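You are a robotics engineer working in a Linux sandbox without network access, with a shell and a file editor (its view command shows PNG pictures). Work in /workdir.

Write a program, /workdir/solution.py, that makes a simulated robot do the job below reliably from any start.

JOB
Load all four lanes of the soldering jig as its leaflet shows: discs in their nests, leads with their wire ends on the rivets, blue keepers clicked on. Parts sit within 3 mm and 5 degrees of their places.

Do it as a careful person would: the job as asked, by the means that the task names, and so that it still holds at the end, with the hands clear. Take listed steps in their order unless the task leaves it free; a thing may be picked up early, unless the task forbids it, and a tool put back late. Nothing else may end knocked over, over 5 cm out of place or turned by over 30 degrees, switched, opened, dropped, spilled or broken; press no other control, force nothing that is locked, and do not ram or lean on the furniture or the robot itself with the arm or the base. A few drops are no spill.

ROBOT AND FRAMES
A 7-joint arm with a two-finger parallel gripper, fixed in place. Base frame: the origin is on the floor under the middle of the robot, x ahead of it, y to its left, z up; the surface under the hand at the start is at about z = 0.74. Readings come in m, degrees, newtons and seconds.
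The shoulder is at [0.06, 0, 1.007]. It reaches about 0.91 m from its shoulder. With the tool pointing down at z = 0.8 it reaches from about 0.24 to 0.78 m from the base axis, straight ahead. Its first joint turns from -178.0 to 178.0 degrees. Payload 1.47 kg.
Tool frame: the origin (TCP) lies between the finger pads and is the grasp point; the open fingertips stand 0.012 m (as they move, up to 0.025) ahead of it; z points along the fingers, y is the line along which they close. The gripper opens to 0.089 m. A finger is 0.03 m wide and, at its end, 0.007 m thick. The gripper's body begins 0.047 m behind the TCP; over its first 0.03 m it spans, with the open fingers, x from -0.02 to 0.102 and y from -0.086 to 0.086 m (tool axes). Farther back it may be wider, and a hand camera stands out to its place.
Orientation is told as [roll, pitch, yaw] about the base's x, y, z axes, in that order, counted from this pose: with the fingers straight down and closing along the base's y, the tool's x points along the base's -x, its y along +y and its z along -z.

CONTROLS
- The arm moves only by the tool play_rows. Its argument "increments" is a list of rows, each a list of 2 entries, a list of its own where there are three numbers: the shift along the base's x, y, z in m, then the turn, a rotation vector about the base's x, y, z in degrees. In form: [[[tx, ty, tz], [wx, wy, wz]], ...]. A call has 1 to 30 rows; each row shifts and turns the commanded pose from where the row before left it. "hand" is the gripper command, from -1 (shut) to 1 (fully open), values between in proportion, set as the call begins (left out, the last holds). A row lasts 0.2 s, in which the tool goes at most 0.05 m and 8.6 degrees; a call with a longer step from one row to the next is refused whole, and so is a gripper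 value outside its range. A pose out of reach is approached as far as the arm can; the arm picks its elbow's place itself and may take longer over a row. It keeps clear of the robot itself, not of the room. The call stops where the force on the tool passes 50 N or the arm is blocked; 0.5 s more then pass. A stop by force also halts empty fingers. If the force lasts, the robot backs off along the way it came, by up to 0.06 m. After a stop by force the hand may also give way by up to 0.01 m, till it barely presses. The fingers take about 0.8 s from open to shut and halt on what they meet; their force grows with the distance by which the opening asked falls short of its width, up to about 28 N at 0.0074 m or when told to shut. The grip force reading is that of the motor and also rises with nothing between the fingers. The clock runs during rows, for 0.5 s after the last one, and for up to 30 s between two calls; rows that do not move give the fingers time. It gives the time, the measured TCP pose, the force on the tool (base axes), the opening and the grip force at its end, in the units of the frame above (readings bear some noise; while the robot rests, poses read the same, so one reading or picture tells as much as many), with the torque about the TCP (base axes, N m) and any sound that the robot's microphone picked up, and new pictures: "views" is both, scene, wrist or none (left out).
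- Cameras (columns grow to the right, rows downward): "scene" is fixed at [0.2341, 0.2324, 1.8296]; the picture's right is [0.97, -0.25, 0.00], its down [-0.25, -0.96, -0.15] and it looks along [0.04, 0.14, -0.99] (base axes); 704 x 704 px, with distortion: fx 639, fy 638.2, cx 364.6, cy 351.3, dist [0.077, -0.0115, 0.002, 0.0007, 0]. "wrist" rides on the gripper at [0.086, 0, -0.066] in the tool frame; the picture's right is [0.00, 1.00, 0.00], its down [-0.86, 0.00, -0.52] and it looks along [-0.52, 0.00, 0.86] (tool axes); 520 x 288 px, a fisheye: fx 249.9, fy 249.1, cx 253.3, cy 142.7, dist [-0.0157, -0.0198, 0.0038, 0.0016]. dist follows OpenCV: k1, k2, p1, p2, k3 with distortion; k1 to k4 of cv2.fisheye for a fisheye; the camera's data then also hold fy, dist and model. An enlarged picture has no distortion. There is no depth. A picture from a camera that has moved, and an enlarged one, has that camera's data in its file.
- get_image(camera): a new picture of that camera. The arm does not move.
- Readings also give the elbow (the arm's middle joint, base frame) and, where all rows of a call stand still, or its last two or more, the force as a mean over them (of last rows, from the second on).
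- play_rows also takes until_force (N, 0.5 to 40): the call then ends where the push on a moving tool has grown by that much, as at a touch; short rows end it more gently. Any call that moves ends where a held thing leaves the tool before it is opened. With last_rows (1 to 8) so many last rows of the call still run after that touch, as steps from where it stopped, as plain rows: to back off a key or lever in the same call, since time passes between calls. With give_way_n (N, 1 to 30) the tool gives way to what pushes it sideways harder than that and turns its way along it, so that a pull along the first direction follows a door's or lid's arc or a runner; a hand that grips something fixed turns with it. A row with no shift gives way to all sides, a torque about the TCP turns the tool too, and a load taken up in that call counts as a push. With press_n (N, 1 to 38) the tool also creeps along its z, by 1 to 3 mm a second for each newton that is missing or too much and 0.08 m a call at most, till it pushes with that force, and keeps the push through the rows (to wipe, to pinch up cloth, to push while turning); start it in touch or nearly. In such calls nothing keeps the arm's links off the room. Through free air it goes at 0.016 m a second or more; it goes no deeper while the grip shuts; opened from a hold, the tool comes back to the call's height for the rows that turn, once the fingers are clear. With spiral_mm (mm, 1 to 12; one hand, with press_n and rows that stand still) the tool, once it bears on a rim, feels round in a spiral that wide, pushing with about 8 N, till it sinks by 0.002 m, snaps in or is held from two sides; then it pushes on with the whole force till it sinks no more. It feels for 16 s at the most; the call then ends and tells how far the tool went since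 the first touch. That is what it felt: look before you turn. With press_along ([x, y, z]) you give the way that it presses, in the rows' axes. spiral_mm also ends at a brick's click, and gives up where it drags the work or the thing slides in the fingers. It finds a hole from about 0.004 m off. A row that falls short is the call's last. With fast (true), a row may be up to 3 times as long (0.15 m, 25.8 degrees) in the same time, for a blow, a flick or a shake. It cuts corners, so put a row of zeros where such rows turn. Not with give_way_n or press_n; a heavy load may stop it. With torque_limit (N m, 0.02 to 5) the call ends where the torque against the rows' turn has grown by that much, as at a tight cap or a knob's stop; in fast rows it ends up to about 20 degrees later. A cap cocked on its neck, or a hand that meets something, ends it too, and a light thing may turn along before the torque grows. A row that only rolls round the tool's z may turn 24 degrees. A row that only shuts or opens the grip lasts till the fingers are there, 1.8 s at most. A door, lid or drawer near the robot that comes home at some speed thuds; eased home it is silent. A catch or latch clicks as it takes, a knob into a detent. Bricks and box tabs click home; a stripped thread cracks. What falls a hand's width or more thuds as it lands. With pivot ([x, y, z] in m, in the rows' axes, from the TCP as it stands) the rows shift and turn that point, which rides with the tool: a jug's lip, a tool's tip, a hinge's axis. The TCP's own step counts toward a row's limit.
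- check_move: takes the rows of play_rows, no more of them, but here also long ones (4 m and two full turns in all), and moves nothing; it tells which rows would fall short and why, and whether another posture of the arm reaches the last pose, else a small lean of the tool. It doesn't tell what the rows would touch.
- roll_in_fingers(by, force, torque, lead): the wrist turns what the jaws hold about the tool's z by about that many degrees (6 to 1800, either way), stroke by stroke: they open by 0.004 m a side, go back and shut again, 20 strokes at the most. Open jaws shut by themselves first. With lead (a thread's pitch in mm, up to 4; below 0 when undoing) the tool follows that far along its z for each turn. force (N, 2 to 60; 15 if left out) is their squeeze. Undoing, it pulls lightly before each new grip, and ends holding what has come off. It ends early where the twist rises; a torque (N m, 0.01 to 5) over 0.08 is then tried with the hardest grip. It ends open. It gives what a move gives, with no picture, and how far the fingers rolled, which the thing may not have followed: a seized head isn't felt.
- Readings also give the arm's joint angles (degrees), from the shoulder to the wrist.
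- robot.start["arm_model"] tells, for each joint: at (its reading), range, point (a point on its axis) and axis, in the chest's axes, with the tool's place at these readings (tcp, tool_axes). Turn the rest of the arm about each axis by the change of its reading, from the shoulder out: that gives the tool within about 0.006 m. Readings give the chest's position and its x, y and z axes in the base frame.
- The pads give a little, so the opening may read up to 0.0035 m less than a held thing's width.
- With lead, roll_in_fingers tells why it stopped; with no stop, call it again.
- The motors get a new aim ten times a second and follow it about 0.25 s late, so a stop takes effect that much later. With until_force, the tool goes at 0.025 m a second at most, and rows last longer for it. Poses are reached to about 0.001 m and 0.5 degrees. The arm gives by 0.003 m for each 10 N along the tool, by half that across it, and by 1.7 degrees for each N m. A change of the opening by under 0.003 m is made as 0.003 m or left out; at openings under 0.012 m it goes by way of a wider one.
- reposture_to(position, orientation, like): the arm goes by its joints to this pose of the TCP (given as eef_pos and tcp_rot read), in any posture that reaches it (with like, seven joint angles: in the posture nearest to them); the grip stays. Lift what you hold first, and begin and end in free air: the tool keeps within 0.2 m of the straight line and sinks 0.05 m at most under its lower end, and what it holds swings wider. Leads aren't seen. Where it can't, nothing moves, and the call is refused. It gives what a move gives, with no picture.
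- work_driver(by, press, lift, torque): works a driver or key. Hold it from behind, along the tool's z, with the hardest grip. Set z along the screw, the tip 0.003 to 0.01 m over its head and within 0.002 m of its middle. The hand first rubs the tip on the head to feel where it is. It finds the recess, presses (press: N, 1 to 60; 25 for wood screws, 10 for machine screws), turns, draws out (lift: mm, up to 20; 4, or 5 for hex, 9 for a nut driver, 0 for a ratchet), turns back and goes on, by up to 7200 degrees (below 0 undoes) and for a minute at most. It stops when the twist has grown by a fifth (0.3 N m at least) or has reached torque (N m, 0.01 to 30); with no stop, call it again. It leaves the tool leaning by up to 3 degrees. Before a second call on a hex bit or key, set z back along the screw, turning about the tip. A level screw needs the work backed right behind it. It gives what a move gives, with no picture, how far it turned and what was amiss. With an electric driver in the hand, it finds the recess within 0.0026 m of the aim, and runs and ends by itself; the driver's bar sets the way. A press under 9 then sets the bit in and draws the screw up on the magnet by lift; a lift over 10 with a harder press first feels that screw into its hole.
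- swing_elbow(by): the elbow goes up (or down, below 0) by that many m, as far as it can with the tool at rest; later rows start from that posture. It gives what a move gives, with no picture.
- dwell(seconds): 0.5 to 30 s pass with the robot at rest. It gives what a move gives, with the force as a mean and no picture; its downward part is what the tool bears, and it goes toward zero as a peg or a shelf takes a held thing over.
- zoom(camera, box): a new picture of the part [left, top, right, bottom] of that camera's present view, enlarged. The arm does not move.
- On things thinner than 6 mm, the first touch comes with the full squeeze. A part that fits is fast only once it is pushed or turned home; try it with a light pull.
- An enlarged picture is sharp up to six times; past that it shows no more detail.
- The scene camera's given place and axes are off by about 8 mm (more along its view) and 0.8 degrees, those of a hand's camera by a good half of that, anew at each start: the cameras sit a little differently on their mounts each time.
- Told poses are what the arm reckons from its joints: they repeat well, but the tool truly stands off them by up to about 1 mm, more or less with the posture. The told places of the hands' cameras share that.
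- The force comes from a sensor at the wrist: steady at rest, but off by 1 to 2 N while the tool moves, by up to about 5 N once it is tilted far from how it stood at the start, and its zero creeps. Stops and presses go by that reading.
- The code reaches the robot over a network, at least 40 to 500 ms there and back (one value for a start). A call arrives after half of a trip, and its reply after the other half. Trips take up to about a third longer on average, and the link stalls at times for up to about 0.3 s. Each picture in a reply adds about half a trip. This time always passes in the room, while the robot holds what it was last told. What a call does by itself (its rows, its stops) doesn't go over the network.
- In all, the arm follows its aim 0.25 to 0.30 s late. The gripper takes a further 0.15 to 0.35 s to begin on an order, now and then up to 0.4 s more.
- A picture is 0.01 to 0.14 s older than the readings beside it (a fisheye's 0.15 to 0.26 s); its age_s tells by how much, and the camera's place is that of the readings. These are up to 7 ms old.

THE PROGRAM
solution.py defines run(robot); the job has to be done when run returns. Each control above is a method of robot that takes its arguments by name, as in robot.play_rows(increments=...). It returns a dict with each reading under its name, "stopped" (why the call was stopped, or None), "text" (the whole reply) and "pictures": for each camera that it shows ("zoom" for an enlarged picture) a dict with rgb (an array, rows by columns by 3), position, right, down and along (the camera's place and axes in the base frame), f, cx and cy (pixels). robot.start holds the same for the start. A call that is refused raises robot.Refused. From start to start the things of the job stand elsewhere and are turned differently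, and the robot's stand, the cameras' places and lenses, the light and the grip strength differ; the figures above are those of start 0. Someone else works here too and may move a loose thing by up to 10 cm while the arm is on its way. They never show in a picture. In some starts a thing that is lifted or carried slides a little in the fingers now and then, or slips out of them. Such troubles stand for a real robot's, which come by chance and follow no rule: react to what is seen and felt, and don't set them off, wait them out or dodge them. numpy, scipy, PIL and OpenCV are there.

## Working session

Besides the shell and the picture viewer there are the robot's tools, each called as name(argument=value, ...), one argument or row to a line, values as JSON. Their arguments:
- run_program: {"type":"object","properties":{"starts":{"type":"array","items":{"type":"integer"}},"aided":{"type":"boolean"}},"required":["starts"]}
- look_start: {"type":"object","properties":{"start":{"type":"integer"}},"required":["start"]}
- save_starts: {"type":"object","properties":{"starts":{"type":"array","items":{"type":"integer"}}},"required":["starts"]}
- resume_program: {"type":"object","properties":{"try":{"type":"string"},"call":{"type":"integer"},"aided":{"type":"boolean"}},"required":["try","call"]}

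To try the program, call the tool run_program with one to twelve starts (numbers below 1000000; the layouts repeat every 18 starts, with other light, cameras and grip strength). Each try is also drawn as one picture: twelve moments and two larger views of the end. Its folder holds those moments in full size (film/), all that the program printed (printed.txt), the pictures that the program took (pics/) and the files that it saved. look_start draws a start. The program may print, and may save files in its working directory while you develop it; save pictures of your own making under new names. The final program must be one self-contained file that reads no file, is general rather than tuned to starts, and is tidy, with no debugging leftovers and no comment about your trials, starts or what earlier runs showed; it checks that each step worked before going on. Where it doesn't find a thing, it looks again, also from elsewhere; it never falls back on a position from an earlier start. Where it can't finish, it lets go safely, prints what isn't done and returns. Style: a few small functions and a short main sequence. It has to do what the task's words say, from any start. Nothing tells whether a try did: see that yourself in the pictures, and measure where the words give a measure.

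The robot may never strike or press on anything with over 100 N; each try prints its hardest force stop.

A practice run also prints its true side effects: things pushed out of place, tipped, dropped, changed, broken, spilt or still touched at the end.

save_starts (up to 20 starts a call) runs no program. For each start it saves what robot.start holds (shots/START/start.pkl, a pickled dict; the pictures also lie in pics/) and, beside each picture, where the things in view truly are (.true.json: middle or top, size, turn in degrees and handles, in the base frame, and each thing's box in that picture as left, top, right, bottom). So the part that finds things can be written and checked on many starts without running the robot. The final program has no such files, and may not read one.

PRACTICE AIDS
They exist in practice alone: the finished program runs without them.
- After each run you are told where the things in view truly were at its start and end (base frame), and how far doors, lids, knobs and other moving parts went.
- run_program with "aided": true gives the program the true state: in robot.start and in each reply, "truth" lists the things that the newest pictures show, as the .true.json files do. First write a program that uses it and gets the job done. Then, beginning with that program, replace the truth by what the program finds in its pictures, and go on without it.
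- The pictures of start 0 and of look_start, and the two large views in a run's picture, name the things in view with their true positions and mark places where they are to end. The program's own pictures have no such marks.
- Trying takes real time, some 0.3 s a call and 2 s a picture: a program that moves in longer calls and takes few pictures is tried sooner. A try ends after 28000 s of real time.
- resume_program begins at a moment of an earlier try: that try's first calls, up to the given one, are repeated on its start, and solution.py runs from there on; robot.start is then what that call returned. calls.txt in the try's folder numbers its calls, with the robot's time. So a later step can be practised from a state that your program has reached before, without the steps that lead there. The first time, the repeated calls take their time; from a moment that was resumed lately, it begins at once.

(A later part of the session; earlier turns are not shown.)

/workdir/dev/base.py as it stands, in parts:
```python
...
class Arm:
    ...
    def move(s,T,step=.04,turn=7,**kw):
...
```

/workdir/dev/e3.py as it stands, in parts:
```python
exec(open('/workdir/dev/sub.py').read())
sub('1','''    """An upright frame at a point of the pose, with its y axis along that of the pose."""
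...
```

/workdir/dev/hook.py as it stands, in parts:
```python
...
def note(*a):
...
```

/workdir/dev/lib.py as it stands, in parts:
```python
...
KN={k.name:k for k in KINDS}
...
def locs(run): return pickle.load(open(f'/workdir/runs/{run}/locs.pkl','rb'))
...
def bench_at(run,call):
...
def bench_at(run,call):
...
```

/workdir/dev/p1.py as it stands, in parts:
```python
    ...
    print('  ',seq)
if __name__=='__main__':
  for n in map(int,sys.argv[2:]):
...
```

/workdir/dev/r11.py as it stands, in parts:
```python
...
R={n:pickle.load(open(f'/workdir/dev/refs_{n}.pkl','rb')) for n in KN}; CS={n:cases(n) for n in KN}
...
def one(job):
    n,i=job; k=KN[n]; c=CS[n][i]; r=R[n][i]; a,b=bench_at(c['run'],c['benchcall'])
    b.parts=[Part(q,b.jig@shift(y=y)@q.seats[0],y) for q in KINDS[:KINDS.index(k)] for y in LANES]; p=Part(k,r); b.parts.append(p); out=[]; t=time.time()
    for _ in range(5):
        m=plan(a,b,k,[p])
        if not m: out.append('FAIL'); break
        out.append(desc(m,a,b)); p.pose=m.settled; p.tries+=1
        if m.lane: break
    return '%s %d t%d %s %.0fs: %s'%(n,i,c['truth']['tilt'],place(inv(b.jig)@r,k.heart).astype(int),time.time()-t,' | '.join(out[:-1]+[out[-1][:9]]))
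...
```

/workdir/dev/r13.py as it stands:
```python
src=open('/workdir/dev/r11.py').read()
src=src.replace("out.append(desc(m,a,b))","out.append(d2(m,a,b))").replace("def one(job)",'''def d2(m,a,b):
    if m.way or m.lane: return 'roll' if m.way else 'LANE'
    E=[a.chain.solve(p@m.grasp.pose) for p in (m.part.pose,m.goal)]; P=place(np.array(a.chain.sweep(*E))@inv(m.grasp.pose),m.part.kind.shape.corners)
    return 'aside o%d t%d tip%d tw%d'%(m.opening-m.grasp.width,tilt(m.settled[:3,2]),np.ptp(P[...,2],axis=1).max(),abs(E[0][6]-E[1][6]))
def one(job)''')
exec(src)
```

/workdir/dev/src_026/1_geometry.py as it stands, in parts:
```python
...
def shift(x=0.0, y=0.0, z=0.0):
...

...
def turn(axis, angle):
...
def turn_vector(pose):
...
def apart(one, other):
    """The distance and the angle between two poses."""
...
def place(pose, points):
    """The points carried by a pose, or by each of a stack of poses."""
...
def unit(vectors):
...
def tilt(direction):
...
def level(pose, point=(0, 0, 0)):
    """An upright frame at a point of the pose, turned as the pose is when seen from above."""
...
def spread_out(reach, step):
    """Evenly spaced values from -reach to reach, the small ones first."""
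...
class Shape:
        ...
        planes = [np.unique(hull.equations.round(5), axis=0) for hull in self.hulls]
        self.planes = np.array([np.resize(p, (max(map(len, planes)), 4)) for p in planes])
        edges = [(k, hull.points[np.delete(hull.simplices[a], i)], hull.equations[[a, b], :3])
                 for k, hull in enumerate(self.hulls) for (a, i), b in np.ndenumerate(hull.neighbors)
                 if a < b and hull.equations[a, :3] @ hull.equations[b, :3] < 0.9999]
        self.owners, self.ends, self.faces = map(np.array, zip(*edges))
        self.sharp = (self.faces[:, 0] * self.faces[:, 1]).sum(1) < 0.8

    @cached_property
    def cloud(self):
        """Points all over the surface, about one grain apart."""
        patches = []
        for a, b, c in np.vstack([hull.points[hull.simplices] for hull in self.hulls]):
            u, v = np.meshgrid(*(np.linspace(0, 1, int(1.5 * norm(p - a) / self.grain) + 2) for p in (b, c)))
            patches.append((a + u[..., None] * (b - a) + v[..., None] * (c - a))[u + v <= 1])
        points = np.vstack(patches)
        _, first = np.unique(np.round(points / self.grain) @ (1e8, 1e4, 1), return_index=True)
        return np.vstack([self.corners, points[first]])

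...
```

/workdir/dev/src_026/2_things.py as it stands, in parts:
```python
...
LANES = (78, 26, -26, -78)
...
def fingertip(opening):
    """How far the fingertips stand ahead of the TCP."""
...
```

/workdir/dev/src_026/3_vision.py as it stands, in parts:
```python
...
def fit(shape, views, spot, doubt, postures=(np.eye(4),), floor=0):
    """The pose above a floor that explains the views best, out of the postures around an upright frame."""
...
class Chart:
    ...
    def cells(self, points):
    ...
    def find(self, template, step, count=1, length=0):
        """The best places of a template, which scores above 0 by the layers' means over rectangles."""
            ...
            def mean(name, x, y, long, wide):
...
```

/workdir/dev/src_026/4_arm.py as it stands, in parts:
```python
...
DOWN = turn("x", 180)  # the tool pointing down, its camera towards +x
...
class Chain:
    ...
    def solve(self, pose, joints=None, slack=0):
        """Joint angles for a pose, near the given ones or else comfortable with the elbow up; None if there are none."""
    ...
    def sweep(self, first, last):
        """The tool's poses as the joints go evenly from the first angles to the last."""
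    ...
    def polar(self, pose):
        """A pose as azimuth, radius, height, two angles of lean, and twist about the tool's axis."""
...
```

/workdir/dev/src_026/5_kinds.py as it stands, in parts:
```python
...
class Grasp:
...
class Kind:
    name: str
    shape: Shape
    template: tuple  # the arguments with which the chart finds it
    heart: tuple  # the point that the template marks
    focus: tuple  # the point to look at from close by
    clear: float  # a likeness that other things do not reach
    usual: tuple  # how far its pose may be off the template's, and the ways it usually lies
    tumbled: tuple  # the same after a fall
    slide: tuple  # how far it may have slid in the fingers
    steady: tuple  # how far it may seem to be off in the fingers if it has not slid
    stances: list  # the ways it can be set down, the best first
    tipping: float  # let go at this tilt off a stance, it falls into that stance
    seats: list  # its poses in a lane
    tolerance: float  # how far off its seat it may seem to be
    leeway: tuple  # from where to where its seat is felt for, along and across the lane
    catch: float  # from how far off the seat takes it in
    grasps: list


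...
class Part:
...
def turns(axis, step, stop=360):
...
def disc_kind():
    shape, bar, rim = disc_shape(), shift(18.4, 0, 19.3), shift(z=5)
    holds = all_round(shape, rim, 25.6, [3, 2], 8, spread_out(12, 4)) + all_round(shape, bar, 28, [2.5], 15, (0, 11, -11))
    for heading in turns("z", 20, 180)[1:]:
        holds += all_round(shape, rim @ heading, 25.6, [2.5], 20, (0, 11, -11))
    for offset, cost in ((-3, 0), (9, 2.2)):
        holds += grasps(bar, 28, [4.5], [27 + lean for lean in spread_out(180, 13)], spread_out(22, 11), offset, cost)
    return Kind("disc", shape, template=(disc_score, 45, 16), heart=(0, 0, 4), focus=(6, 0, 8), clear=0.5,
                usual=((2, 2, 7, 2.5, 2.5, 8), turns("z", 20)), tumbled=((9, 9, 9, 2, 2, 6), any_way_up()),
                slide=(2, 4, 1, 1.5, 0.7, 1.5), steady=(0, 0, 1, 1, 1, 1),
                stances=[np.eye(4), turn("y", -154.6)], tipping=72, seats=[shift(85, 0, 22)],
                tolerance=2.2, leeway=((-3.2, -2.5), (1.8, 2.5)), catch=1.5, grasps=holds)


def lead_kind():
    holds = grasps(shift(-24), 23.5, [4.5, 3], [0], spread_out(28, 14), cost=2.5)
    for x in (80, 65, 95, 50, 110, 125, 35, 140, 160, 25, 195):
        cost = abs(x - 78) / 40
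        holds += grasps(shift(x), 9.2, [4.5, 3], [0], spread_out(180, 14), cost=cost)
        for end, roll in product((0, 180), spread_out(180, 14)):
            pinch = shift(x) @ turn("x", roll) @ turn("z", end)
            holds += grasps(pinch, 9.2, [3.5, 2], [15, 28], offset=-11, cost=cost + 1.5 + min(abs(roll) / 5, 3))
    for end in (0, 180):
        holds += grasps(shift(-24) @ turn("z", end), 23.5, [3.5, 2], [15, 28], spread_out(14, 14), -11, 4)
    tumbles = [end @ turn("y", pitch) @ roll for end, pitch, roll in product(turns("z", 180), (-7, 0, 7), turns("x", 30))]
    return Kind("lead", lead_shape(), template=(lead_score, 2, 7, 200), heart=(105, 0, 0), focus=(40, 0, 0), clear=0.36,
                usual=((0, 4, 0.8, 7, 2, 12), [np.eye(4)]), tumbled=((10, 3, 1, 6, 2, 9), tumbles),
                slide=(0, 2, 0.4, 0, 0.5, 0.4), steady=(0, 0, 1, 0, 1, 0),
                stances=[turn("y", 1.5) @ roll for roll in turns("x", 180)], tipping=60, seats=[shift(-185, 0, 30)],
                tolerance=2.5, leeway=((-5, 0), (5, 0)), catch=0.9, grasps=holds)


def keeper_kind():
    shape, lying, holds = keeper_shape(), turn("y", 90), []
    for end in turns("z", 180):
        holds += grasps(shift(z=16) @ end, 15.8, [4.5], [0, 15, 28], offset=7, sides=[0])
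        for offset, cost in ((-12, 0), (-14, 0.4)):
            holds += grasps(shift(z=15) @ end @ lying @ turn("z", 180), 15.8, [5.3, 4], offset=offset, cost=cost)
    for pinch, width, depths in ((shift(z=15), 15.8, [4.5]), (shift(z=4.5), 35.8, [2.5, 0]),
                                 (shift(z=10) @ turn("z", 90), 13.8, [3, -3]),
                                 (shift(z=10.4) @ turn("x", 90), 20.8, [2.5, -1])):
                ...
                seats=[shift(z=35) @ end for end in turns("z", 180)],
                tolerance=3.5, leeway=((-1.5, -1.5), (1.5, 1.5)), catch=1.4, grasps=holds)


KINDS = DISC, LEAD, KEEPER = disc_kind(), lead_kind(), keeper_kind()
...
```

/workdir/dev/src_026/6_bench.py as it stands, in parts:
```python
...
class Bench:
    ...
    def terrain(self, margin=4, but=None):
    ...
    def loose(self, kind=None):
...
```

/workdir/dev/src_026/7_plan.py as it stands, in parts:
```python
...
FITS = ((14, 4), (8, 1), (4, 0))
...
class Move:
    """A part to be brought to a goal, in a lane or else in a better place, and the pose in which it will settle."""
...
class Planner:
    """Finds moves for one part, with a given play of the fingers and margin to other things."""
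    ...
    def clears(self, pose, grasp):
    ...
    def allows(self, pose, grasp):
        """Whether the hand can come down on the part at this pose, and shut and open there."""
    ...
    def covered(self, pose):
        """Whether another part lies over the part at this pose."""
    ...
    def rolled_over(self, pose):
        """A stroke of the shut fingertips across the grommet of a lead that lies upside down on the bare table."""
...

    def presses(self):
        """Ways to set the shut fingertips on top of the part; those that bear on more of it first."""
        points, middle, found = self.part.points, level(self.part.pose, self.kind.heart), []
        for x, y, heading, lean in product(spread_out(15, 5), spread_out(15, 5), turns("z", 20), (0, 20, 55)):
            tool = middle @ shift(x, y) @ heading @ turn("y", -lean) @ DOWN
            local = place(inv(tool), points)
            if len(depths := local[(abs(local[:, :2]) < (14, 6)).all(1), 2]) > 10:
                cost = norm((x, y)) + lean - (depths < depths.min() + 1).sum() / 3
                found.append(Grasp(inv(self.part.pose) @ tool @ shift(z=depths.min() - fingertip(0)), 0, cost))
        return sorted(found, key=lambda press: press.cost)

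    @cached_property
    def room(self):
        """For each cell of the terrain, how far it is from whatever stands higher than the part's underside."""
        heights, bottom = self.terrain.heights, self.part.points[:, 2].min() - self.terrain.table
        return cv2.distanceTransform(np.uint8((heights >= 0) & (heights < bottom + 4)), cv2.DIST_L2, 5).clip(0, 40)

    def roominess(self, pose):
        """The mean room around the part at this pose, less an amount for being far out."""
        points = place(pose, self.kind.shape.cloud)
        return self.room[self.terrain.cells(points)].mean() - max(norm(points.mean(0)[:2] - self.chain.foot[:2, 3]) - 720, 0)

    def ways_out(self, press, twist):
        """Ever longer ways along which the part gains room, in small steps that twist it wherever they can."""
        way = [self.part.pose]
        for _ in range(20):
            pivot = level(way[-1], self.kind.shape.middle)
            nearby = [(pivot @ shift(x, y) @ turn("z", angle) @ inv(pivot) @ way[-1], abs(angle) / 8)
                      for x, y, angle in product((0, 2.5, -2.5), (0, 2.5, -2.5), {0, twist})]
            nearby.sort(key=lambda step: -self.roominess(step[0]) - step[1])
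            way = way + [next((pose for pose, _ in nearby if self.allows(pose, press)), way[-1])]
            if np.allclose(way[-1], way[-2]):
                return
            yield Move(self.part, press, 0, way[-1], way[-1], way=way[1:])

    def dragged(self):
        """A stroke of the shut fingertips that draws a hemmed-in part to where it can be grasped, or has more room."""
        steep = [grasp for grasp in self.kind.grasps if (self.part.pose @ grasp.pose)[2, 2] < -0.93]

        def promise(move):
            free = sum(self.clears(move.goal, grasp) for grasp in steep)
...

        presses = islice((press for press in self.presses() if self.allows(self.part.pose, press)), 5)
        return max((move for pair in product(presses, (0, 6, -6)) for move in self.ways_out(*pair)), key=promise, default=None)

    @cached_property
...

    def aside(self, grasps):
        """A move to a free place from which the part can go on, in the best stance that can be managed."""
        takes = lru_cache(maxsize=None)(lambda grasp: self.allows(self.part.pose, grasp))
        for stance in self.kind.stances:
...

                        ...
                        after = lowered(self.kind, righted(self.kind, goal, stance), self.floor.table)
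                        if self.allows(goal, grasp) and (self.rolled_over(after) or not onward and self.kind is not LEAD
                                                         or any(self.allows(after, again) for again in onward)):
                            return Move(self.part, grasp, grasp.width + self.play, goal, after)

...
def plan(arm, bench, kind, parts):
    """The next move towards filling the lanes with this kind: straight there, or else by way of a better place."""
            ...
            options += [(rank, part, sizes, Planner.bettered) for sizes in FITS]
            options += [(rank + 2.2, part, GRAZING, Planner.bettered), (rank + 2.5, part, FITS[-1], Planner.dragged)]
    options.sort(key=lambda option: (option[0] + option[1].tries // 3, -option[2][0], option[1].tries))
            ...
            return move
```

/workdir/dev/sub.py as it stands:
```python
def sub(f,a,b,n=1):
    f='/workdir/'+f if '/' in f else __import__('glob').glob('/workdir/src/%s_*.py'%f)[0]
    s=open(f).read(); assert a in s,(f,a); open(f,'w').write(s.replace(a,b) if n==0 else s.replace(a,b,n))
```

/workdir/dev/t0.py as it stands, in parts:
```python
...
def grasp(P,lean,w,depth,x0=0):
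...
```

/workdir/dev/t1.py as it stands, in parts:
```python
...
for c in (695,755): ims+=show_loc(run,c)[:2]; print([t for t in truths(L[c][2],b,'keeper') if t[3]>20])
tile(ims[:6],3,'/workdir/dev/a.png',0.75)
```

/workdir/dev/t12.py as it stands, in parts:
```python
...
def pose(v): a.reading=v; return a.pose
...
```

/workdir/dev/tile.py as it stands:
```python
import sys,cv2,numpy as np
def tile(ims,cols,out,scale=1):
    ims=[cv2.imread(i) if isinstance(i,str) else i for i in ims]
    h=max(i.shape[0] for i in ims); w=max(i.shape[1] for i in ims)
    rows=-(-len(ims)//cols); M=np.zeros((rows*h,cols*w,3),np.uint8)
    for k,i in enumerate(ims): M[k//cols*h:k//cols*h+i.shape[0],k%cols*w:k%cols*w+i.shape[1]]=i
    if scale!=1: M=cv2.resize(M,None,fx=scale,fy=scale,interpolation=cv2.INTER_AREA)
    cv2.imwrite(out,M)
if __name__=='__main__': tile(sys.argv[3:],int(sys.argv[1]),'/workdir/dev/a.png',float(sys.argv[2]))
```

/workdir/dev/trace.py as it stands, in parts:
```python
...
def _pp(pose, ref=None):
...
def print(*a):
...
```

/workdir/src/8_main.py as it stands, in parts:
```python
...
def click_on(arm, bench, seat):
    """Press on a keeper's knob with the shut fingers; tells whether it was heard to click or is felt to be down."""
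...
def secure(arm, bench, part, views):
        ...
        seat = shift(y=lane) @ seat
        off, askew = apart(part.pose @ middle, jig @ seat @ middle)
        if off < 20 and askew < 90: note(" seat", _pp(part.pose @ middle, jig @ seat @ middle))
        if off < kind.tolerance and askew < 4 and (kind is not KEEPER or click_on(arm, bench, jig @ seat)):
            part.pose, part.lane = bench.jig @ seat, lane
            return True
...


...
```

```bash
cd /workdir && export OMP_NUM_THREADS=1 OPENBLAS_NUM_THREADS=1 && cat > /tmp/e.py <<'EOF'
exec(open('/workdir/dev/sub.py').read())
sub('7', '''    def aside(self, grasps):
''', '''    def swings(self, grasp, goal):
        """Whether the part would be tipped on end on its way to a goal; that is put up with only for a tight fit."""
        ends = [self.chain.solve(pose @ grasp.pose) for pose in (self.part.pose, goal)]
        points = place(np.array(self.chain.sweep(*ends)) @ inv(grasp.pose), self.kind.shape.corners)
        return self.play > FITS[-1][0] and np.ptp(points[..., 2], axis=1).max() > 80

    def aside(self, grasps):
''')
sub('7', '''                        if self.allows(goal, grasp) and (self.rolled_over(after) or not onward and self.kind is not LEAD
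                                                         or any(self.allows(after, again) for again in onward)):
''', '''                        if self.allows(goal, grasp) and not self.swings(grasp, goal) and (
                                self.rolled_over(after) or any(self.allows(after, again) for again in onward)
                                or not onward and self.kind is not LEAD):
''')
sub('8', '''        off, askew = apart(part.pose @ middle, jig @ seat @ middle)
        if off < 20 and askew < 90: note(" seat", _pp(part.pose @ middle, jig @ seat @ middle))
        if off < kind.tolerance and askew < 4 and (kind is not KEEPER or click_on(arm, bench, jig @ seat)):
''', '''        off = inv(jig @ seat @ middle) @ part.pose @ middle
        if norm(off[:3, 3]) < 20 and norm(turn_vector(off)) < 90: note(" seat", _pp(off))
        sits = norm(off[:3, 3]) < kind.tolerance and norm(turn_vector(off) / kind.askew) < 1
        if sits and (kind is not KEEPER or click_on(arm, bench, jig @ seat)):
''')
sub('5', '''    tolerance: float  # how far off its seat it may seem to be
''', '''    tolerance: float  # how far off its seat it may seem to be
    askew: tuple  # how far it may seem to be turned there, about its three axes
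''')
sub('5', 'tolerance=2.2, leeway', 'tolerance=2.2, askew=(4, 4, 4), leeway')
sub('5', 'tolerance=2.5, leeway', 'tolerance=2.5, askew=(15, 2, 2), leeway')
sub('5', 'tolerance=3.5, leeway', 'tolerance=3.5, askew=(4, 4, 4), leeway')
EOF
python3 /tmp/e.py && python3 dev/r13.py lead 2>&1 | grep -v ": LANE" | cut -c1-150; cat > dev/t14.py <<'EOF'
exec(open('/workdir/dev/lib.py').read())
run='026_start128'; a,b=bench_at(run,248)
e=[e for e in locs(run) if e['call']<=261 and e['exp']][-1]; p=min(b.loose(LEAD),key=lambda p:apart(p.pose,e['pose'])[0]); p.pose=e['pose']
for _ in range(4):
    t=time.time(); m=plan(a,b,LEAD,[p]); print(round(time.time()-t),m and (m.lane,m.way is not None,m.grasp.cost,m.opening,tilt(m.settled[:3,2]),a.chain.polar(p.pose@m.grasp.pose).round(),a.chain.polar(m.goal@m.grasp.pose).round()))
    if not m or m.lane: break
    p.pose=m.settled
EOF
python3 dev/t14.py
```

```text
lead 1 t156 [-107   14   31] 2s: aside o14 t178 tip20 tw32 | roll | LANE
lead 2 t59 [-74 -56  36] 1s: aside o14 t1 tip51 tw65 | LANE
lead 4 t54 [-34 -81  15] 1s: aside o14 t1 tip29 tw77 | LANE
lead 6 t172 [-31  61  34] 1s: aside o14 t178 tip55 tw5 | roll | LANE
lead 9 t176 [-97 -53  22] 1s: aside o14 t178 tip26 tw38 | roll | LANE
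lead 10 t173 [-50 -97  20] 1s: aside o14 t178 tip44 tw148 | roll | LANE
lead 11 t135 [-76  64  26] 1s: aside o14 t1 tip63 tw12 | LANE
lead 13 t60 [-107   77   30] 1s: aside o14 t1 tip46 tw122 | LANE
lead 16 t106 [-48 154  18] 1s: aside o14 t1 tip43 tw60 | LANE
lead 17 t179 [-66 -63  35] 1s: aside o14 t178 tip20 tw4 | roll | LANE
lead 18 t170 [ -65 -107   29] 1s: aside o14 t178 tip63 tw17 | roll | LANE
lead 21 t171 [ -95 -146   26] 2s: aside o14 t178 tip60 tw14 | roll | LANE
2 (None, False, 4.925, 23.2, np.float64(178.50000000000003), array([ 40., 572., 796.,  25., -11., -15.]), array([ 29., 603., 773.,  -3., -20.,  30.]))
0 (None, True, 0, 0, np.float64(1.5), array([ 32., 665., 785.,  -0.,   0., -65.]), array([ 29., 686., 785.,  -0.,   0., -62.]))
0 (78, False, np.float64(0.05), 23.2, np.float64(0.0), array([  25.,  618.,  769.,    1.,   -1., -148.]), array([ 55., 430., 791.,  -0.,   0., -10.]))
```

```bash
cd /workdir && export OMP_NUM_THREADS=1 OPENBLAS_NUM_THREADS=1 && cat > /tmp/e.py <<'EOF'
exec(open('/workdir/dev/sub.py').read())
sub('7', "ends = [self.chain.solve(pose @ grasp.pose) for pose", "ends = [self.chain.solve(pose @ grasp.pose, slack=3) for pose")
EOF
python3 /tmp/e.py; time python3 dev/r11.py disc keeper > /tmp/r11.txt 2>&1; cut -d' ' -f1 /tmp/r11.txt | sort | uniq -c; grep -E "drag|FAIL|o4 " /tmp/r11.txt | sed 's/pick \[[^]]*\] put \[[^]]*\] //g; s/ lift[0-9]*//g; s/  */ /g' | cut -c1-170
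```

```text
     28 disc
     21 keeper
disc 2 t154 [24 62 17] 9s: drag16/0 c-6.0 w0 o0 t154 | aside c4.8 w25 o8 t0 | LANE c0.0
keeper 0 t90 [-59 47 18] 4s: drag6/18 c-25.3 w0 o0 t88 | aside c4.5 w35 o8 t0 | LANE c0.0
keeper 1 t90 [-144 91 18] 9s: drag67/0 c-14.0 w0 o0 t90 | aside c0.0 w15 o14 t0 | LANE c0.0
keeper 2 t90 [ 35 -92 18] 9s: drag52/0 c-20.7 w0 o0 t89 | aside c0.0 w15 o14 t0 | LANE c0.0
keeper 3 t0 [ 29 -20 18] 4s: drag23/113 c-1.6 w0 o0 t1 | aside c3.0 w15 o8 t0 | LANE c0.0
keeper 4 t0 [-66 32 18] 6s: drag20/84 c2.3 w0 o0 t0 | aside c3.0 w15 o14 t0 | LANE c0.0
keeper 5 t90 [-64 95 16] 14s: drag60/23 c-20.7 w0 o0 t89 | aside c0.7 w15 o14 t0 | LANE c0.0
keeper 8 t90 [-25 -43 17] 3s: drag42/119 c-24.3 w0 o0 t90 | aside c4.5 w35 o8 t0 | LANE c0.0
keeper 9 t0 [ 77 -52 18] 5s: drag37/0 c-16.3 w0 o0 t0 | aside c3.0 w15 o8 t0 | LANE c0.0
keeper 12 t90 [-52 -56 16] 4s: drag20/107 c-25.7 w0 o0 t89 | aside c4.5 w35 o8 t0 | LANE c0.0
keeper 13 t130 [-132 57 25] 2s: aside c5.1 w13 o4 t179 | aside c3.0 w35 o14 t90 | aside c0.0 w15 o14 t0 | LANE c0.0
keeper 15 t130 [172 96 13] 6s: drag51/12 c14.8 w0 o0 t129-1 | aside c3.0 w13 o14 t180 | aside c3.0 w35 o14 t89 | aside c0.0 w15 o14 t0 | LANE c0.0
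keeper 16 t90 [40 18 17] 4s: drag24/113 c-1.2 w0 o0 t90 | aside c3.0 w20 o4 t89 | aside c5.1 w35 o14 t0 | LANE c0.0
keeper 17 t72 [ 84 -50 28] 5s: drag57/90 c-1.0 w0 o0 t72 | aside c3.3 w20 o8 t89 | aside c0.0 w15 o14 t0 | LANE c0.0
keeper 18 t90 [-135 -43 16] 5s: drag9/6 c-24.0 w0 o0 t89 | aside c3.3 w35 o8 t0 | LANE c0.0
keeper 20 t116 [-207 -54 24] 4s: drag12/0 c-1.7 w0 o0 t116 | aside c3.9 w35 o4 t89 | aside c0.0 w15 o14 t0 | LANE c0.0
real	1m2.903s
user	1m58.971s
sys	0m0.730s
```

```bash
cd /workdir && export OMP_NUM_THREADS=1 OPENBLAS_NUM_THREADS=1 && cat > /tmp/e.py <<'EOF'
exec(open('/workdir/dev/sub.py').read())
sub('7', '''    @cached_property
    def room(self):
''', '''    def pinches(self):
        """Ways to pinch the part from above, even by its corners, but not by a wedge; the firmest first."""
        points, found = self.part.points, []
        for x, heading, rise in product(spread_out(21, 3), turns("z", 10), (2, 7, 14)):
            tip = shift(*points[:, :2].mean(0), points[:, 2].min() + rise) @ heading @ shift(x) @ DOWN
            local = place(inv(tip), points)
            firm, met = (local[(abs(local[:, 0]) < half) & (local[:, 2] < -sunk), 1] for half, sunk in ((11, 2), (15.5, 0)))
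            if len(firm) > 30 and np.ptp(firm) > (width := np.ptp(met)) - 2 > 4:
                tool = tip @ shift(0, met.min() + width / 2, -fingertip(width))
                flat = min((met < met.min() + 1).sum(), (met > met.max() - 1).sum())
                found.append(Grasp(inv(self.part.pose) @ tool, width, abs(x) / 2 + rise - flat / 3))
        return sorted(found, key=lambda pinch: pinch.cost)

    @cached_property
    def room(self):
''')
sub('7', '''    def ways_out(self, press, twist):''', '''    def ways_out(self, touch, twist):''')
sub('7', '''if self.allows(pose, press)), way[-1])]''', '''if self.allows(pose, touch)), way[-1])]''')
sub('7', '''yield Move(self.part, press, 0, way[-1], way[-1], way=way[1:])''', '''yield Move(self.part, touch, touch.width + self.play, way[-1], way[-1], way=way[1:])''')
sub('7', '''        """A stroke of the shut fingertips that draws a hemmed-in part to where it can be grasped, or has more room."""
''', '''        """A move that draws a hemmed-in part, pinched or else pressed, to where it can be grasped or has more room."""
''')
sub('7', '''        presses = islice((press for press in self.presses() if self.allows(self.part.pose, press)), 5)
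        return max((move for pair in product(presses, (0, 6, -6)) for move in self.ways_out(*pair)), key=promise, default=None)
''', '''        for find in (self.pinches, self.presses):
            touches = islice((touch for touch in find() if self.allows(self.part.pose, touch)), 8)
            if moves := [move for pair in product(touches, (0, 6, -6)) for move in self.ways_out(*pair)]:
                return max(moves, key=promise)
''')
sub('7', '(rank + 2.5, part, FITS[-1], Planner.dragged)', '(rank + 2.5, part, (7, 0), Planner.dragged)')
EOF
python3 /tmp/e.py; time python3 dev/r11.py disc keeper > /tmp/r11.txt 2>&1;  grep -E "drag|FAIL|o4 |Error" /tmp/r11.txt | sed 's/pick \[[^]]*\] put \[[^]]*\] //g; s/ lift[0-9-]*//g; s/  */ /g' | cut -c1-190
```

```text
disc 2 t154 [24 62 17] 15s: drag16/0 c-6.0 w0 o7 t154 | aside c4.8 w25 o8 t0 | LANE c0.0
keeper 0 t90 [-59 47 18] 3s: drag15/11 c-1.5 w36 o7 t88 | aside c4.5 w35 o8 t0 | LANE c0.0
keeper 1 t90 [-144 91 18] 13s: drag60/0 c-8.5 w21 o7 t90 | aside c0.0 w15 o14 t0 | LANE c0.0
keeper 2 t90 [ 35 -92 18] 16s: drag52/0 c-3.0 w22 o7 t89 | aside c0.0 w15 o14 t0 | LANE c0.0
keeper 3 t0 [ 29 -20 18] 6s: drag6/18 c0.5 w38 o7 t1 | drag6/24 c-1.3 w15 o7 t1 | drag5/6 c2.5 w17 o7 t1 | drag5/12 c-25.2 w14 o7 t1 | aside c5.
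keeper 4 t0 [-66 32 18] 8s: drag34/0 c-11.5 w14 o7 t0 | drag10/0 c-34.5 w14 o7 t0 | aside c3.0 w13 o14 t0 | LANE c0.0
keeper 5 t90 [-64 95 16] 21s: drag59/42 c0.5 w22 o7 t89 | aside c0.7 w15 o14 t0 | LANE c0.0
keeper 8 t90 [-25 -43 17] 9s: drag42/119 c-24.3 w0 o7 t90 | aside c4.8 w35 o8 t0 | LANE c0.0
keeper 9 t0 [ 77 -52 18] 8s: drag37/0 c-16.3 w0 o7 t0 | aside c3.0 w15 o8 t0 | LANE c0.0
keeper 12 t90 [-52 -56 16] 3s: drag7/18 c-3.2 w24 o7 t89 | aside c3.0 w20 o13 t89 | aside c5.1 w35 o14 t0 | LANE c0.0
keeper 13 t130 [-132 57 25] 2s: aside c5.1 w13 o4 t179 | aside c3.0 w35 o14 t90 | aside c0.0 w15 o14 t0 | LANE c0.0
keeper 15 t130 [172 96 13] 6s: drag51/12 c14.8 w0 o7 t129 | aside c3.0 w13 o14 t180 | aside c3.0 w35 o14 t89 | aside c0.0 w15 o14 t0 | LANE c0.0
keeper 16 t90 [40 18 17] 6s: drag1/6 c3.7 w31 o6 t90 | drag3/6 c4.2 w25 o7 t90 | drag18/113 c-3.0 w0 o7 t90 | aside c3.0 w20 o8 t89 | aside c5.
keeper 17 t72 [ 84 -50 28] 7s: drag57/90 c-1.0 w0 o7 t72 | aside c3.3 w20 o8 t89 | aside c0.0 w15 o14 t0 | LANE c0.0
keeper 18 t90 [-135 -43 16] 2s: drag6/6 c-4.2 w35 o7 t89 | aside c3.6 w35 o8 t0 | LANE c0.0
keeper 20 t116 [-207 -54 24] 5s: drag12/0 c-1.7 w0 o7 t116 | aside c3.9 w35 o4 t89 | aside c0.0 w15 o14 t0 | LANE c0.0
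real	1m21.843s
user	2m39.174s
sys	0m0.688s
```

```bash
cd /workdir && export OMP_NUM_THREADS=1 OPENBLAS_NUM_THREADS=1 && cat > dev/r14.py <<'EOF'
exec(open('/workdir/dev/r11.py').read().split('def one')[0])
def setup(n,i):
    k=KN[n]; c=CS[n][i]; r=R[n][i]; a,b=bench_at(c['run'],c['benchcall'])
    b.parts=[Part(q,b.jig@shift(y=y)@q.seats[0],y) for q in KINDS[:KINDS.index(k)] for y in LANES]; p=Part(k,r); b.parts.append(p); return a,b,p
def top(b,p,extra=(),S=3,H=55):
    T=b.terrain(0,but=p); c=T.cells(p.points.mean(0)[None]); r0,c0=c[0][0]-H,c[1][0]-H
    im=cv2.resize(cv2.cvtColor(np.uint8(np.clip(T.heights[r0:r0+2*H,c0:c0+2*H]*5+20,0,255)),cv2.COLOR_GRAY2BGR),None,fx=S,fy=S,interpolation=0)
    for shape,pose,col in [(p.kind.shape,p.pose,(0,255,0)),*extra]:
        for h in shape.hulls:
            q=(place(inv(b.jig)@pose,h.points)[:,:2]+560.5-(c0,r0))*S; cv2.polylines(im,[cv2.convexHull(np.int32(q))],True,col,1)
    return im
if __name__=='__main__' and len(sys.argv)>1:
    ims=[]
    for s in sys.argv[1:]:
        a,b,p=setup({'k':'keeper','d':'disc'}[s[0]],int(s[1:])); im=top(b,p); cv2.putText(im,s,(5,20),0,.7,(0,255,255),2); ims.append(im)
    tile(ims,4,'/workdir/dev/a.png',0.9)
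EOF
python3 dev/r14.py k8 k9 k15 k17 k20 k16 k3 d2
```

```text
(no output)
```

View /workdir/dev/a.png

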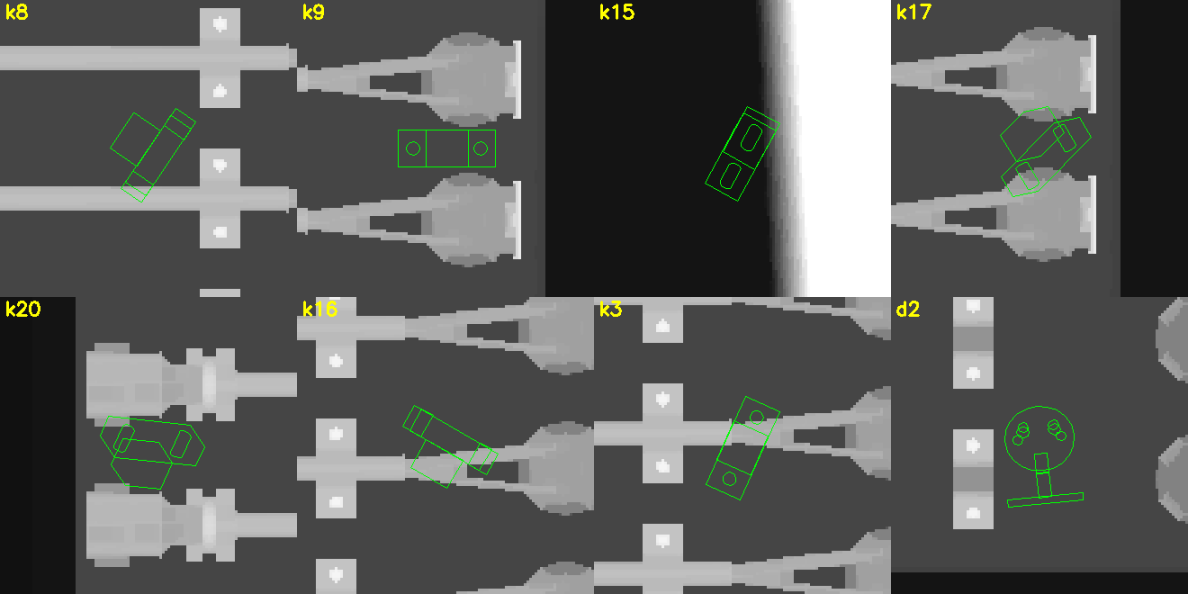

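```bash
cd /workdir && export OMP_NUM_THREADS=1 OPENBLAS_NUM_THREADS=1 && cat dev/t7.py | cut -c1-220; grep -h -B1 -A1 "stroke touch" runs/02*_start*/log.txt | grep -v "^--" | sed 's/\. / /g; s/  */ /g' | grep stroke | paste - - | cut -c1-150 | head -40
```

```text
exec(open('/workdir/dev/lib.py').read())
for run in [r.split('/')[-1] for r in sorted(glob.glob('/workdir/runs/%s_start*'%sys.argv[1]))]:
    if run=='024_start109': continue
    lines=open(f'/workdir/runs/{run}/log.txt').read().split('\n')
    for i,l in enumerate(lines):
        if 'stroke touch' in l:
            mv=next(x for x in lines[i::-1] if 'MOVE' in x); m=re.search(r'MOVE (\w+).* t(\d+)>(\d+).*from \[(.*?)\] to \[(.*?)\]',mv)
            a,b=np.array(m[4].split(),float),np.array(m[5].split(),float)
            end=next((x for x in lines[i:i+3] if 'stroke end' in x),'')
            nx=next((x for x in lines[i:] if 'examine' in x and m[1] in x),''); 
            print(run[4:],m[1],'t'+m[2],a.astype(int),'plan',(b-a[:2]).astype(int),'tool',re.sub(' +',' ',end[end.find('['):end.find(']')+1]),'err',re.sub(r'\. | +',' ',nx[nx.find('['):]))
 254.5 stroke touch -0.8 [0.2, -0.2, 1.0]	 258.4 stroke end [-40.2 26.3 -1.5] [0.2, -0.1, 0.0] w 0.0
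1525.0 stroke touch 0.3 [-1.6, -0.6, 4.4]	1528.3 stroke end [30.1 -2.6 -0.5] [-1.7, -0.2, 3.1]
 250.9 stroke touch -0.9 [-1.7, -1.1, 4.2]	 257.6 stroke end [ 15.8 -49.9 -15.8] [-1.5, -0.2, 2.5]
 652.0 stroke touch -0.7 [-0.4, -1.6, 3.9]	 657.2 stroke end [30.4 29.2 -0.7] [-1.5, -1.2, 3.5]
 691.6 stroke touch -1.0 [-0.3, -0.4, 3.2]	 693.4 stroke end [ 9.9 3 -1.1] [-6.5, -5.0, 8.0]
 728.8 stroke touch -1.9 [-1.2, -0.7, 3.7]	 730.8 stroke end [13 11.9 -1.7] [-2.2, -1.2, 3.9]
 241.8 stroke touch -0.0 [-0.4, 1.2, 2.3]	 245.8 stroke end [ 32 4.2 -15.1] [0.0, -0.9, 3.3]
 318.5 stroke touch -0.1 [-1.3, 1.5, 3.8]	 322.7 stroke end [30 7.3 -0.1] [-1.3, 1.8, 3.5]
 733.8 stroke touch -1.5 [-1.0, 0.4, 4.4]	 740.7 stroke end [ 39.7 43.2 -31 ] [-2.6, -1.4, 5.5]
 865.7 stroke touch -1.7 [-0.8, -0.6, 4.9]	 871.2 stroke end [ 1.8 34.9 -1.8] [1.2, -0.5, 3.9]
 217.8 stroke touch -0.3 [-0.8, -0.9, 4.3]	 221.9 stroke end [-15.3 -22.6 -20.8] [0.8, 0.0, 1.7]
 498.1 stroke touch 1.5 [0.7, -0.1, 3.1]	 503.9 stroke end [-30.3 -10.9 -17.7] [1.9, 1.3, 4.3]
 690.6 stroke touch 0.2 [0.3, -1.8, 4.1]	 699.0 stroke end [15.1 40.1 -1 ] [-0.5, -0.8, 0.2]
 876.5 stroke touch 0.6 [-2.9, -1.1, 3.7]	 883.0 stroke end [ 38.5 25 -10.7] [-0.8, 0.0, 0.7]
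1001.2 stroke touch 0.2 [-1.0, -2.0, 4.4]	1006.9 stroke end [ 22.8 37.7 -14.4] [-0.8, -1.0, 0.5]
1121.5 stroke touch 0.5 [-1.3, -1.1, 3.5]	1128.4 stroke end [ 39 27 -25.3] [0.1, 0.0, 1.8]
1269.1 stroke touch 0.6 [-0.9, -0.7, 4.3]	1275.4 stroke end [ 43.5 28.4 -19.7] [1.3, 0.9, 0.2]
1563.7 stroke touch 0.6 [-0.9, -1.0, 3.5]	1570.2 stroke end [ 39.6 28.6 -23.8] [1.2, 0.8, 0.2]
1714.5 stroke touch 0.1 [1.5, -0.5, 2.8]	1721.2 stroke end [ 9.8 48.1 -4.3] [0.6, -0.2, 0.1]
1854.2 stroke touch -0.2 [-1.4, -2.6, 3.9]	1859.9 stroke end [ 15.2 38.9 -10.7] [0.3, 0.1, 0.6]
2069.5 stroke touch 0.9 [0.2, -0.9, 3.3]	2076.4 stroke end [34 30.6 -9.3] [0.5, 0.1, 0.7]
2246.0 stroke touch 0.3 [-0.5, -0.9, 3.7]	2252.0 stroke end [ 34.8 25.9 -20.9] [1.8, 0.7, 0.5]
2393.5 stroke touch 1.0 [-2.0, -1.4, 4.4]	2400.2 stroke end [ 35.7 32.6 -25.8] [0.7, -0.5, 3.1]
2609.8 stroke touch 0.1 [-0.4, -1.2, 3.5]	2615.7 stroke end [ 25.7 34.5 -11.5] [0.2, -0.1, 0.6]
2730.4 stroke touch -1.1 [-0.1, -0.5, 3.9]	2935.6 stroke touch 0.5 [-0.6, -1.0, 3.6]
2942.3 stroke end [ 31 30.5 -26.9] [2.0, -1.5, 4.9]	3829.2 stroke touch 0.8 [-1.4, -1.5, 3.9]
3834.8 stroke end [ 24.3 28.1 -14 ] [0.2, -0.3, 0.3]	3951.5 stroke touch -0.6 [1.0, -1.5, 3.7]
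3957.2 stroke end [ 24.2 37 -17.5] [0.2, -0.5, 0.1]	4089.9 stroke touch -0.1 [-1.0, -1.3, 4.1]
4095.4 stroke end [ 21.5 40.5 -15.5] [0.6, -0.1, 0.1]	4221.6 stroke touch -1.2 [0.3, -2.4, 3.7]
4227.1 stroke end [ 22.1 36.5 -12 ] [0.4, -0.3, 0.1]	4348.1 stroke touch 0.3 [-1.7, -2.1, 3.8]
4353.8 stroke end [47.9 13.9 -2 ] [0.9, -0.5, -0.4]	4473.2 stroke touch -1.0 [-0.6, -2.7, 3.5]
4478.5 stroke end [ 30.8 32.6 -22.3] [-1.0, -1.3, -0.1]	4602.3 stroke touch 0.2 [-2.2, -1.8, 3.3]
4608.6 stroke end [ 41.6 22 -20.2] [0.4, -0.2, 0.0]	4731.3 stroke touch 0.3 [-1.6, -1.8, 3.4]
4736.2 stroke end [ 31.5 29.2 -11.9] [-0.7, -0.8, 0.1]	4848.3 stroke touch -1.2 [-0.2, -2.1, 3.6]
4852.6 stroke end [ 20.2 29.9 -10 ] [-0.3, -1.3, 0.2]	4940.1 stroke touch -1.1 [-1.7, -3.2, 3.3]
4945.6 stroke end [ 29.5 41.2 -11.6] [-0.7, -1.2, 0.0]	5111.0 stroke touch 0.5 [-2.1, -3.7, 3.7]
5115.5 stroke end [ 27.2 25.9 -10 ] [-0.4, -1.5, 0.2]	5428.6 stroke touch 0.4 [-0.7, -2.8, 3.2]
5433.6 stroke end [30.9 35.6 -4.7] [-0.9, -2.3, 0.3]	5948.9 stroke touch 1.1 [-1.4, -1.9, 3.0]
5954.6 stroke end [36.7 21.1 -5.7] [-0.2, -1.5, 0.2]	6676.3 stroke touch 0.3 [0.4, -2.2, 2.4]
6680.6 stroke end [20.5 27.4 -4.5] [-1.9, -2.8, 0.7]	6966.7 stroke touch 0.6 [-3.1, -2.6, 3.2]
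```

```bash
cd /workdir && export OMP_NUM_THREADS=1 OPENBLAS_NUM_THREADS=1 && python3 - <<'EOF'
s=open('src/7_plan.py').read()
a=s.index('    def presses(self):'); b=s.index('    @cached_property\n    def floor')
new='''    def presses(self):
        """Ways to set the shut fingertips on top of the part; those that bear on more of it first."""
        points, middle, found = self.part.points, level(self.part.pose, self.kind.heart), []
        for x, y, heading, lean in product(spread_out(15, 5), spread_out(15, 5), turns("z", 20), (0, 20, 55)):
            tool = middle @ shift(x, y) @ heading @ turn("y", -lean) @ DOWN
            local = place(inv(tool), points)
            if len(depths := local[(abs(local[:, :2]) < (14, 6)).all(1), 2]) > 10:
                cost = norm((x, y)) + lean - (depths < depths.min() + 1).sum() / 3
                found.append(Grasp(inv(self.part.pose) @ tool @ shift(z=depths.min() - fingertip(0)), 0, cost))
        return found

    def pinches(self):
        """Ways to pinch the part from above, even by its corners, but not by a wedge; the firmest cost the least."""
        points, found = self.part.points, []
        for x, heading, rise in product(spread_out(21, 3), turns("z", 10), (2, 7, 14)):
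            tip = shift(*points[:, :2].mean(0), points[:, 2].min() + rise) @ heading @ shift(x) @ DOWN
            local = place(inv(tip), points)
            firm, met = (local[(abs(local[:, 0]) < half) & (local[:, 2] < -sunk), 1] for half, sunk in ((11, 2), (15.5, 0)))
            if len(firm) > 30 and np.ptp(firm) > (width := np.ptp(met)) - 2 > 4:
                tool = tip @ shift(0, met.min() + width / 2, -fingertip(width))
                flat = min((met < met.min() + 1).sum(), (met > met.max() - 1).sum())
                found.append(Grasp(inv(self.part.pose) @ tool, width, abs(x) / 2 + rise - flat / 3))
        return found

    @cached_property
    def room(self):
        """For each cell of the terrain, how far it is from whatever stands higher than the part's underside."""
        heights, bottom = self.terrain.heights, self.part.points[:, 2].min() - self.terrain.table
        return cv2.distanceTransform(np.uint8((heights >= 0) & (heights < bottom + 4)), cv2.DIST_L2, 5).clip(0, 40)

    def roominess(self, pose):
        """The mean room around the part at this pose, less an amount for being far out."""
        points = place(pose, self.kind.shape.cloud)
        return self.room[self.terrain.cells(points)].mean() - max(norm(points.mean(0)[:2] - self.chain.foot[:2, 3]) - 720, 0)

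    def ways_out(self, touch, steps):
        """Ever longer ways along which the part gains room, in (x, y, twist) steps that twist it wherever they can."""
        way = [self.part.pose]
        for _ in range(20):
            pivot = shift(*place(way[-1], self.kind.shape.middle))
            nearby = [(shift(x, y) @ pivot @ turn("z", angle) @ inv(pivot) @ way[-1], abs(angle) / 8)
                      for x, y, angle in [(0, 0, 0), *steps]]
            nearby.sort(key=lambda step: -self.roominess(step[0]) - step[1])
            way = way + [next((pose for pose, _ in nearby if self.allows(pose, touch)), way[-1])]
            if np.allclose(way[-1], way[-2]):
                return
            yield Move(self.part, touch, touch.width + self.play, way[-1], way[-1], way=way[1:])

    def slides(self, touches):
        """Moves in which the part is slid and twisted by the best of these touches."""
        touches = (touch for touch in sorted(touches, key=lambda touch: touch.cost) if self.allows(self.part.pose, touch))
        for touch, twist in product(islice(touches, 6), (0, 6, -6)):
            yield from self.ways_out(touch, list(product((0, 2.5, -2.5), (0, 2.5, -2.5), {0, twist})))

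    def rakes(self):
        """Moves in which the slanting ends of the shut fingers bear on the part's upper edge and draw it straight on."""
        for heading, side in product(turns("z", 15), (0, 6, -6)):
            axes = level(self.part.pose, self.kind.shape.middle) @ heading @ shift(y=side) @ turn("y", -25) @ DOWN
            x, _, z = min(place(inv(axes), self.part.points), key=lambda point: (abs(point[1]) > 6, point[2]))
            touch = Grasp(inv(self.part.pose) @ axes @ shift(x + 9, 0, z - fingertip(0)), 0, abs(side))
            if self.allows(self.part.pose, touch):
                yield from islice(self.ways_out(touch, [(*5 * unit(axes[:2, 2]), 0)]), 1, 8, 2)

    def dragged(self):
        """A move that draws a hemmed-in part, without lifting it, to where it can be grasped or has more room."""
        steep = [grasp for grasp in self.kind.grasps if (self.part.pose @ grasp.pose)[2, 2] < -0.93]

        def promise(move):
            free = sum(self.clears(move.goal, grasp) for grasp in steep)
            free = 0 if free and self.covered(move.goal) else min(free, 12)
            return free + self.roominess(move.goal) / 10 + (3 if move.grasp.width else -move.grasp.cost / 6)

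        moves = [*self.slides(self.pinches()), *self.rakes()] or self.slides(self.presses())
        return max(moves, key=promise, default=None)

'''
open('src/7_plan.py','w').write(s[:a]+new+s[b:])
EOF
time python3 dev/r11.py disc keeper > /tmp/r11.txt 2>&1;  grep -E "drag|FAIL|o4 |Error" /tmp/r11.txt | sed 's/pick \[[^]]*\] put \[[^]]*\] //g; s/ lift[0-9-]*//g; s/  */ /g' | cut -c1-190
```

```text
disc 2 t154 [24 62 17] 4s: drag40/0 c0.0 w0 o7 t154 | aside c3.0 w28 o14 t0 | LANE c0.0
keeper 0 t90 [-59 47 18] 3s: drag16/11 c-1.5 w36 o7 t88 | aside c4.5 w35 o8 t0 | LANE c0.0
keeper 1 t90 [-144 91 18] 13s: drag50/0 c-8.5 w21 o7 t90 | aside c0.0 w15 o14 t0 | LANE c0.0
keeper 2 t90 [ 35 -92 18] 11s: drag51/0 c-3.0 w22 o7 t89 | aside c0.0 w15 o14 t0 | LANE c0.0
keeper 3 t0 [ 29 -20 18] 7s: drag4/30 c-7.3 w36 o7 t1 | drag5/6 c-5.5 w15 o7 t1 | drag5/12 c-21.8 w13 o7 t1 | drag3/0 c-22.3 w14 o7 t1 | aside c4.
keeper 4 t0 [-66 32 18] 6s: drag12/0 c-11.5 w14 o7 t0 | drag10/0 c-34.5 w14 o7 t0 | LANE c0.0
keeper 5 t90 [-64 95 16] 13s: drag42/107 c-3.7 w21 o7 t89 | aside c0.7 w15 o14 t0 | LANE c0.0
keeper 8 t90 [-25 -43 17] 4s: drag35/119 c-24.3 w0 o7 t90 | aside c4.5 w35 o8 t0 | LANE c0.0
keeper 9 t0 [ 77 -52 18] 5s: drag38/0 c-16.3 w0 o7 t0 | aside c3.0 w15 o8 t0 | LANE c0.0
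keeper 12 t90 [-52 -56 16] 3s: drag7/18 c-3.2 w24 o7 t89 | aside c3.0 w20 o13 t89 | aside c0.0 w15 o14 t0 | LANE c0.0
keeper 13 t130 [-132 57 25] 2s: aside c5.1 w13 o4 t179 | aside c3.9 w35 o14 t89 | aside c0.0 w15 o14 t0 | LANE c0.0
keeper 15 t130 [172 96 13] 8s: drag61/11 c14.8 w0 o7 t129 | aside c3.0 w13 o14 t180 | aside c3.0 w35 o14 t89 | aside c0.0 w15 o14 t0 | LANE c0.0
keeper 16 t90 [40 18 17] 6s: drag6/6 c3.2 w24 o7 t90 | drag15/119 c-16.3 w0 o7 t90 | aside c3.9 w20 o8 t89 | aside c5.1 w35 o14 t0 | LANE c0.0
keeper 17 t72 [ 84 -50 28] 3s: drag40/0 c0.0 w0 o7 t72 | aside c5.7 w20 o8 t90 | aside c0.0 w15 o14 t0 | LANE c0.0
keeper 18 t90 [-135 -43 16] 2s: drag5/6 c-4.2 w35 o7 t89 | aside c3.6 w35 o14 t0 | LANE c0.0
keeper 20 t116 [-207 -54 24] 5s: drag9/0 c0.0 w0 o7 t116 | drag3/0 c-1.7 w0 o7 t116 | aside c3.9 w35 o4 t89 | aside c0.0 w15 o14 t0 | LANE c0.0
real	1m3.132s
user	1m59.119s
sys	0m0.415s
```

```bash
cd /workdir && export OMP_NUM_THREADS=1 OPENBLAS_NUM_THREADS=1 && cat > /tmp/e.py <<'EOF'
exec(open('/workdir/dev/sub.py').read())
sub('7', '''        for heading, side in product(turns("z", 15), (0, 6, -6)):
            axes = level(self.part.pose, self.kind.shape.middle) @ heading @ shift(y=side) @ turn("y", -25) @ DOWN
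            x, _, z = min(place(inv(axes), self.part.points), key=lambda point: (abs(point[1]) > 6, point[2]))
            touch = Grasp(inv(self.part.pose) @ axes @ shift(x + 9, 0, z - fingertip(0)), 0, abs(side))
            if self.allows(self.part.pose, touch):
                yield from islice(self.ways_out(touch, [(*5 * unit(axes[:2, 2]), 0)]), 1, 8, 2)
''', '''        for heading, twist, side in product(turns("z", 12), (0, 180, 90, -90), (0, 5, -5)):
            axes = level(self.part.pose, self.kind.shape.middle) @ heading @ shift(y=side) @ turn("y", -20) @ DOWN
            local, (long, wide) = place(inv(axes), self.part.points), (7, 15) if twist % 180 else (15, 7)
            x, _, z = local[np.where(abs(local[:, 1]) < wide, local[:, 2], np.inf).argmin()]
            tool = axes @ shift(x + long - 5, 0, z - fingertip(0)) @ turn("z", twist)
            if self.allows(self.part.pose, touch := Grasp(inv(self.part.pose) @ tool, 0, abs(side))):
                yield from islice(self.ways_out(touch, [(*5 * unit(axes[:2, 2]), 0)]), 1, 8, 2)
''')
EOF
python3 /tmp/e.py; time python3 dev/r11.py disc keeper > /tmp/r11.txt 2>&1;  grep -E "drag|FAIL|o4 |Error" /tmp/r11.txt | sed 's/pick \[[^]]*\] put \[[^]]*\] //g; s/ lift[0-9-]*//g; s/  */ /g; s/ o7//g; s/aside c/a/g' | cut -c1-190
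```

```text
disc 2 t154 [24 62 17] 8s: drag39/0 c0.0 w0 t154 | a3.0 w28 o14 t0 | LANE c0.0
keeper 0 t90 [-59 47 18] 6s: drag16/11 c-1.5 w36 t88 | a4.5 w35 o8 t0 | LANE c0.0
keeper 1 t90 [-144 91 18] 15s: drag50/0 c-8.5 w21 t90 | a0.0 w15 o14 t0 | LANE c0.0
keeper 2 t90 [ 35 -92 18] 14s: drag51/0 c-3.0 w22 t89 | a0.0 w15 o14 t0 | LANE c0.0
keeper 3 t0 [ 29 -20 18] 9s: drag4/30 c-7.3 w36 t1 | drag5/6 c-5.5 w15 t1 | drag5/12 c-21.8 w13 t1 | drag3/0 c-22.3 w14 t1 | a4.
keeper 4 t0 [-66 32 18] 9s: drag12/0 c-11.5 w14 t0 | drag10/0 c-34.5 w14 t0 | LANE c0.0
keeper 5 t90 [-64 95 16] 25s: drag42/107 c-3.7 w21 t89 | a0.7 w15 o14 t0 | LANE c0.0
keeper 8 t90 [-25 -43 17] 7s: drag10/0 c0.0 w0 t90 | drag10/0 c0.0 w0 t90 | drag3/18 c0.0 w30 t90 | a3.0 w20 o4 t89 | a3.
keeper 9 t0 [ 77 -52 18] 7s: drag38/0 c-16.3 w0 t0 | a3.0 w15 o8 t0 | LANE c0.0
keeper 12 t90 [-52 -56 16] 4s: drag7/18 c-3.2 w24 t89 | a3.0 w20 o13 t89 | a5.1 w35 o14 t0 | LANE c0.0
keeper 13 t130 [-132 57 25] 3s: a5.1 w13 o4 t179 | a3.0 w35 o14 t90 | a0.0 w15 o14 t0 | LANE c0.0
keeper 15 t130 [172 96 13] 7s: drag61/11 c14.8 w0 t129 | a3.0 w13 o14 t180 | a3.0 w35 o14 t89 | a0.0 w15 o14 t0 | LANE c0.0
keeper 16 t90 [40 18 17] 6s: drag6/6 c3.2 w24 t90 | drag15/119 c-16.3 w0 t90 | a3.9 w20 o8 t89 | a5.1 w35 o14 t0 | LANE c0.0
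keeper 17 t72 [ 84 -50 28] 5s: drag40/0 c0.0 w0 t72 | a5.7 w20 o8 t90 | a0.0 w15 o14 t0 | LANE c0.0
keeper 18 t90 [-135 -43 16] 3s: drag5/6 c-4.2 w35 t89 | a3.6 w35 o14 t0 | LANE c0.0
keeper 20 t116 [-207 -54 24] 9s: drag9/0 c0.0 w0 t116 | drag2/0 c-1.7 w0 t116 | a3.9 w35 o4 t89 | a0.0 w15 o14 t0 | LANE c0.0
real	1m26.517s
user	2m42.817s
sys	0m0.410s
```

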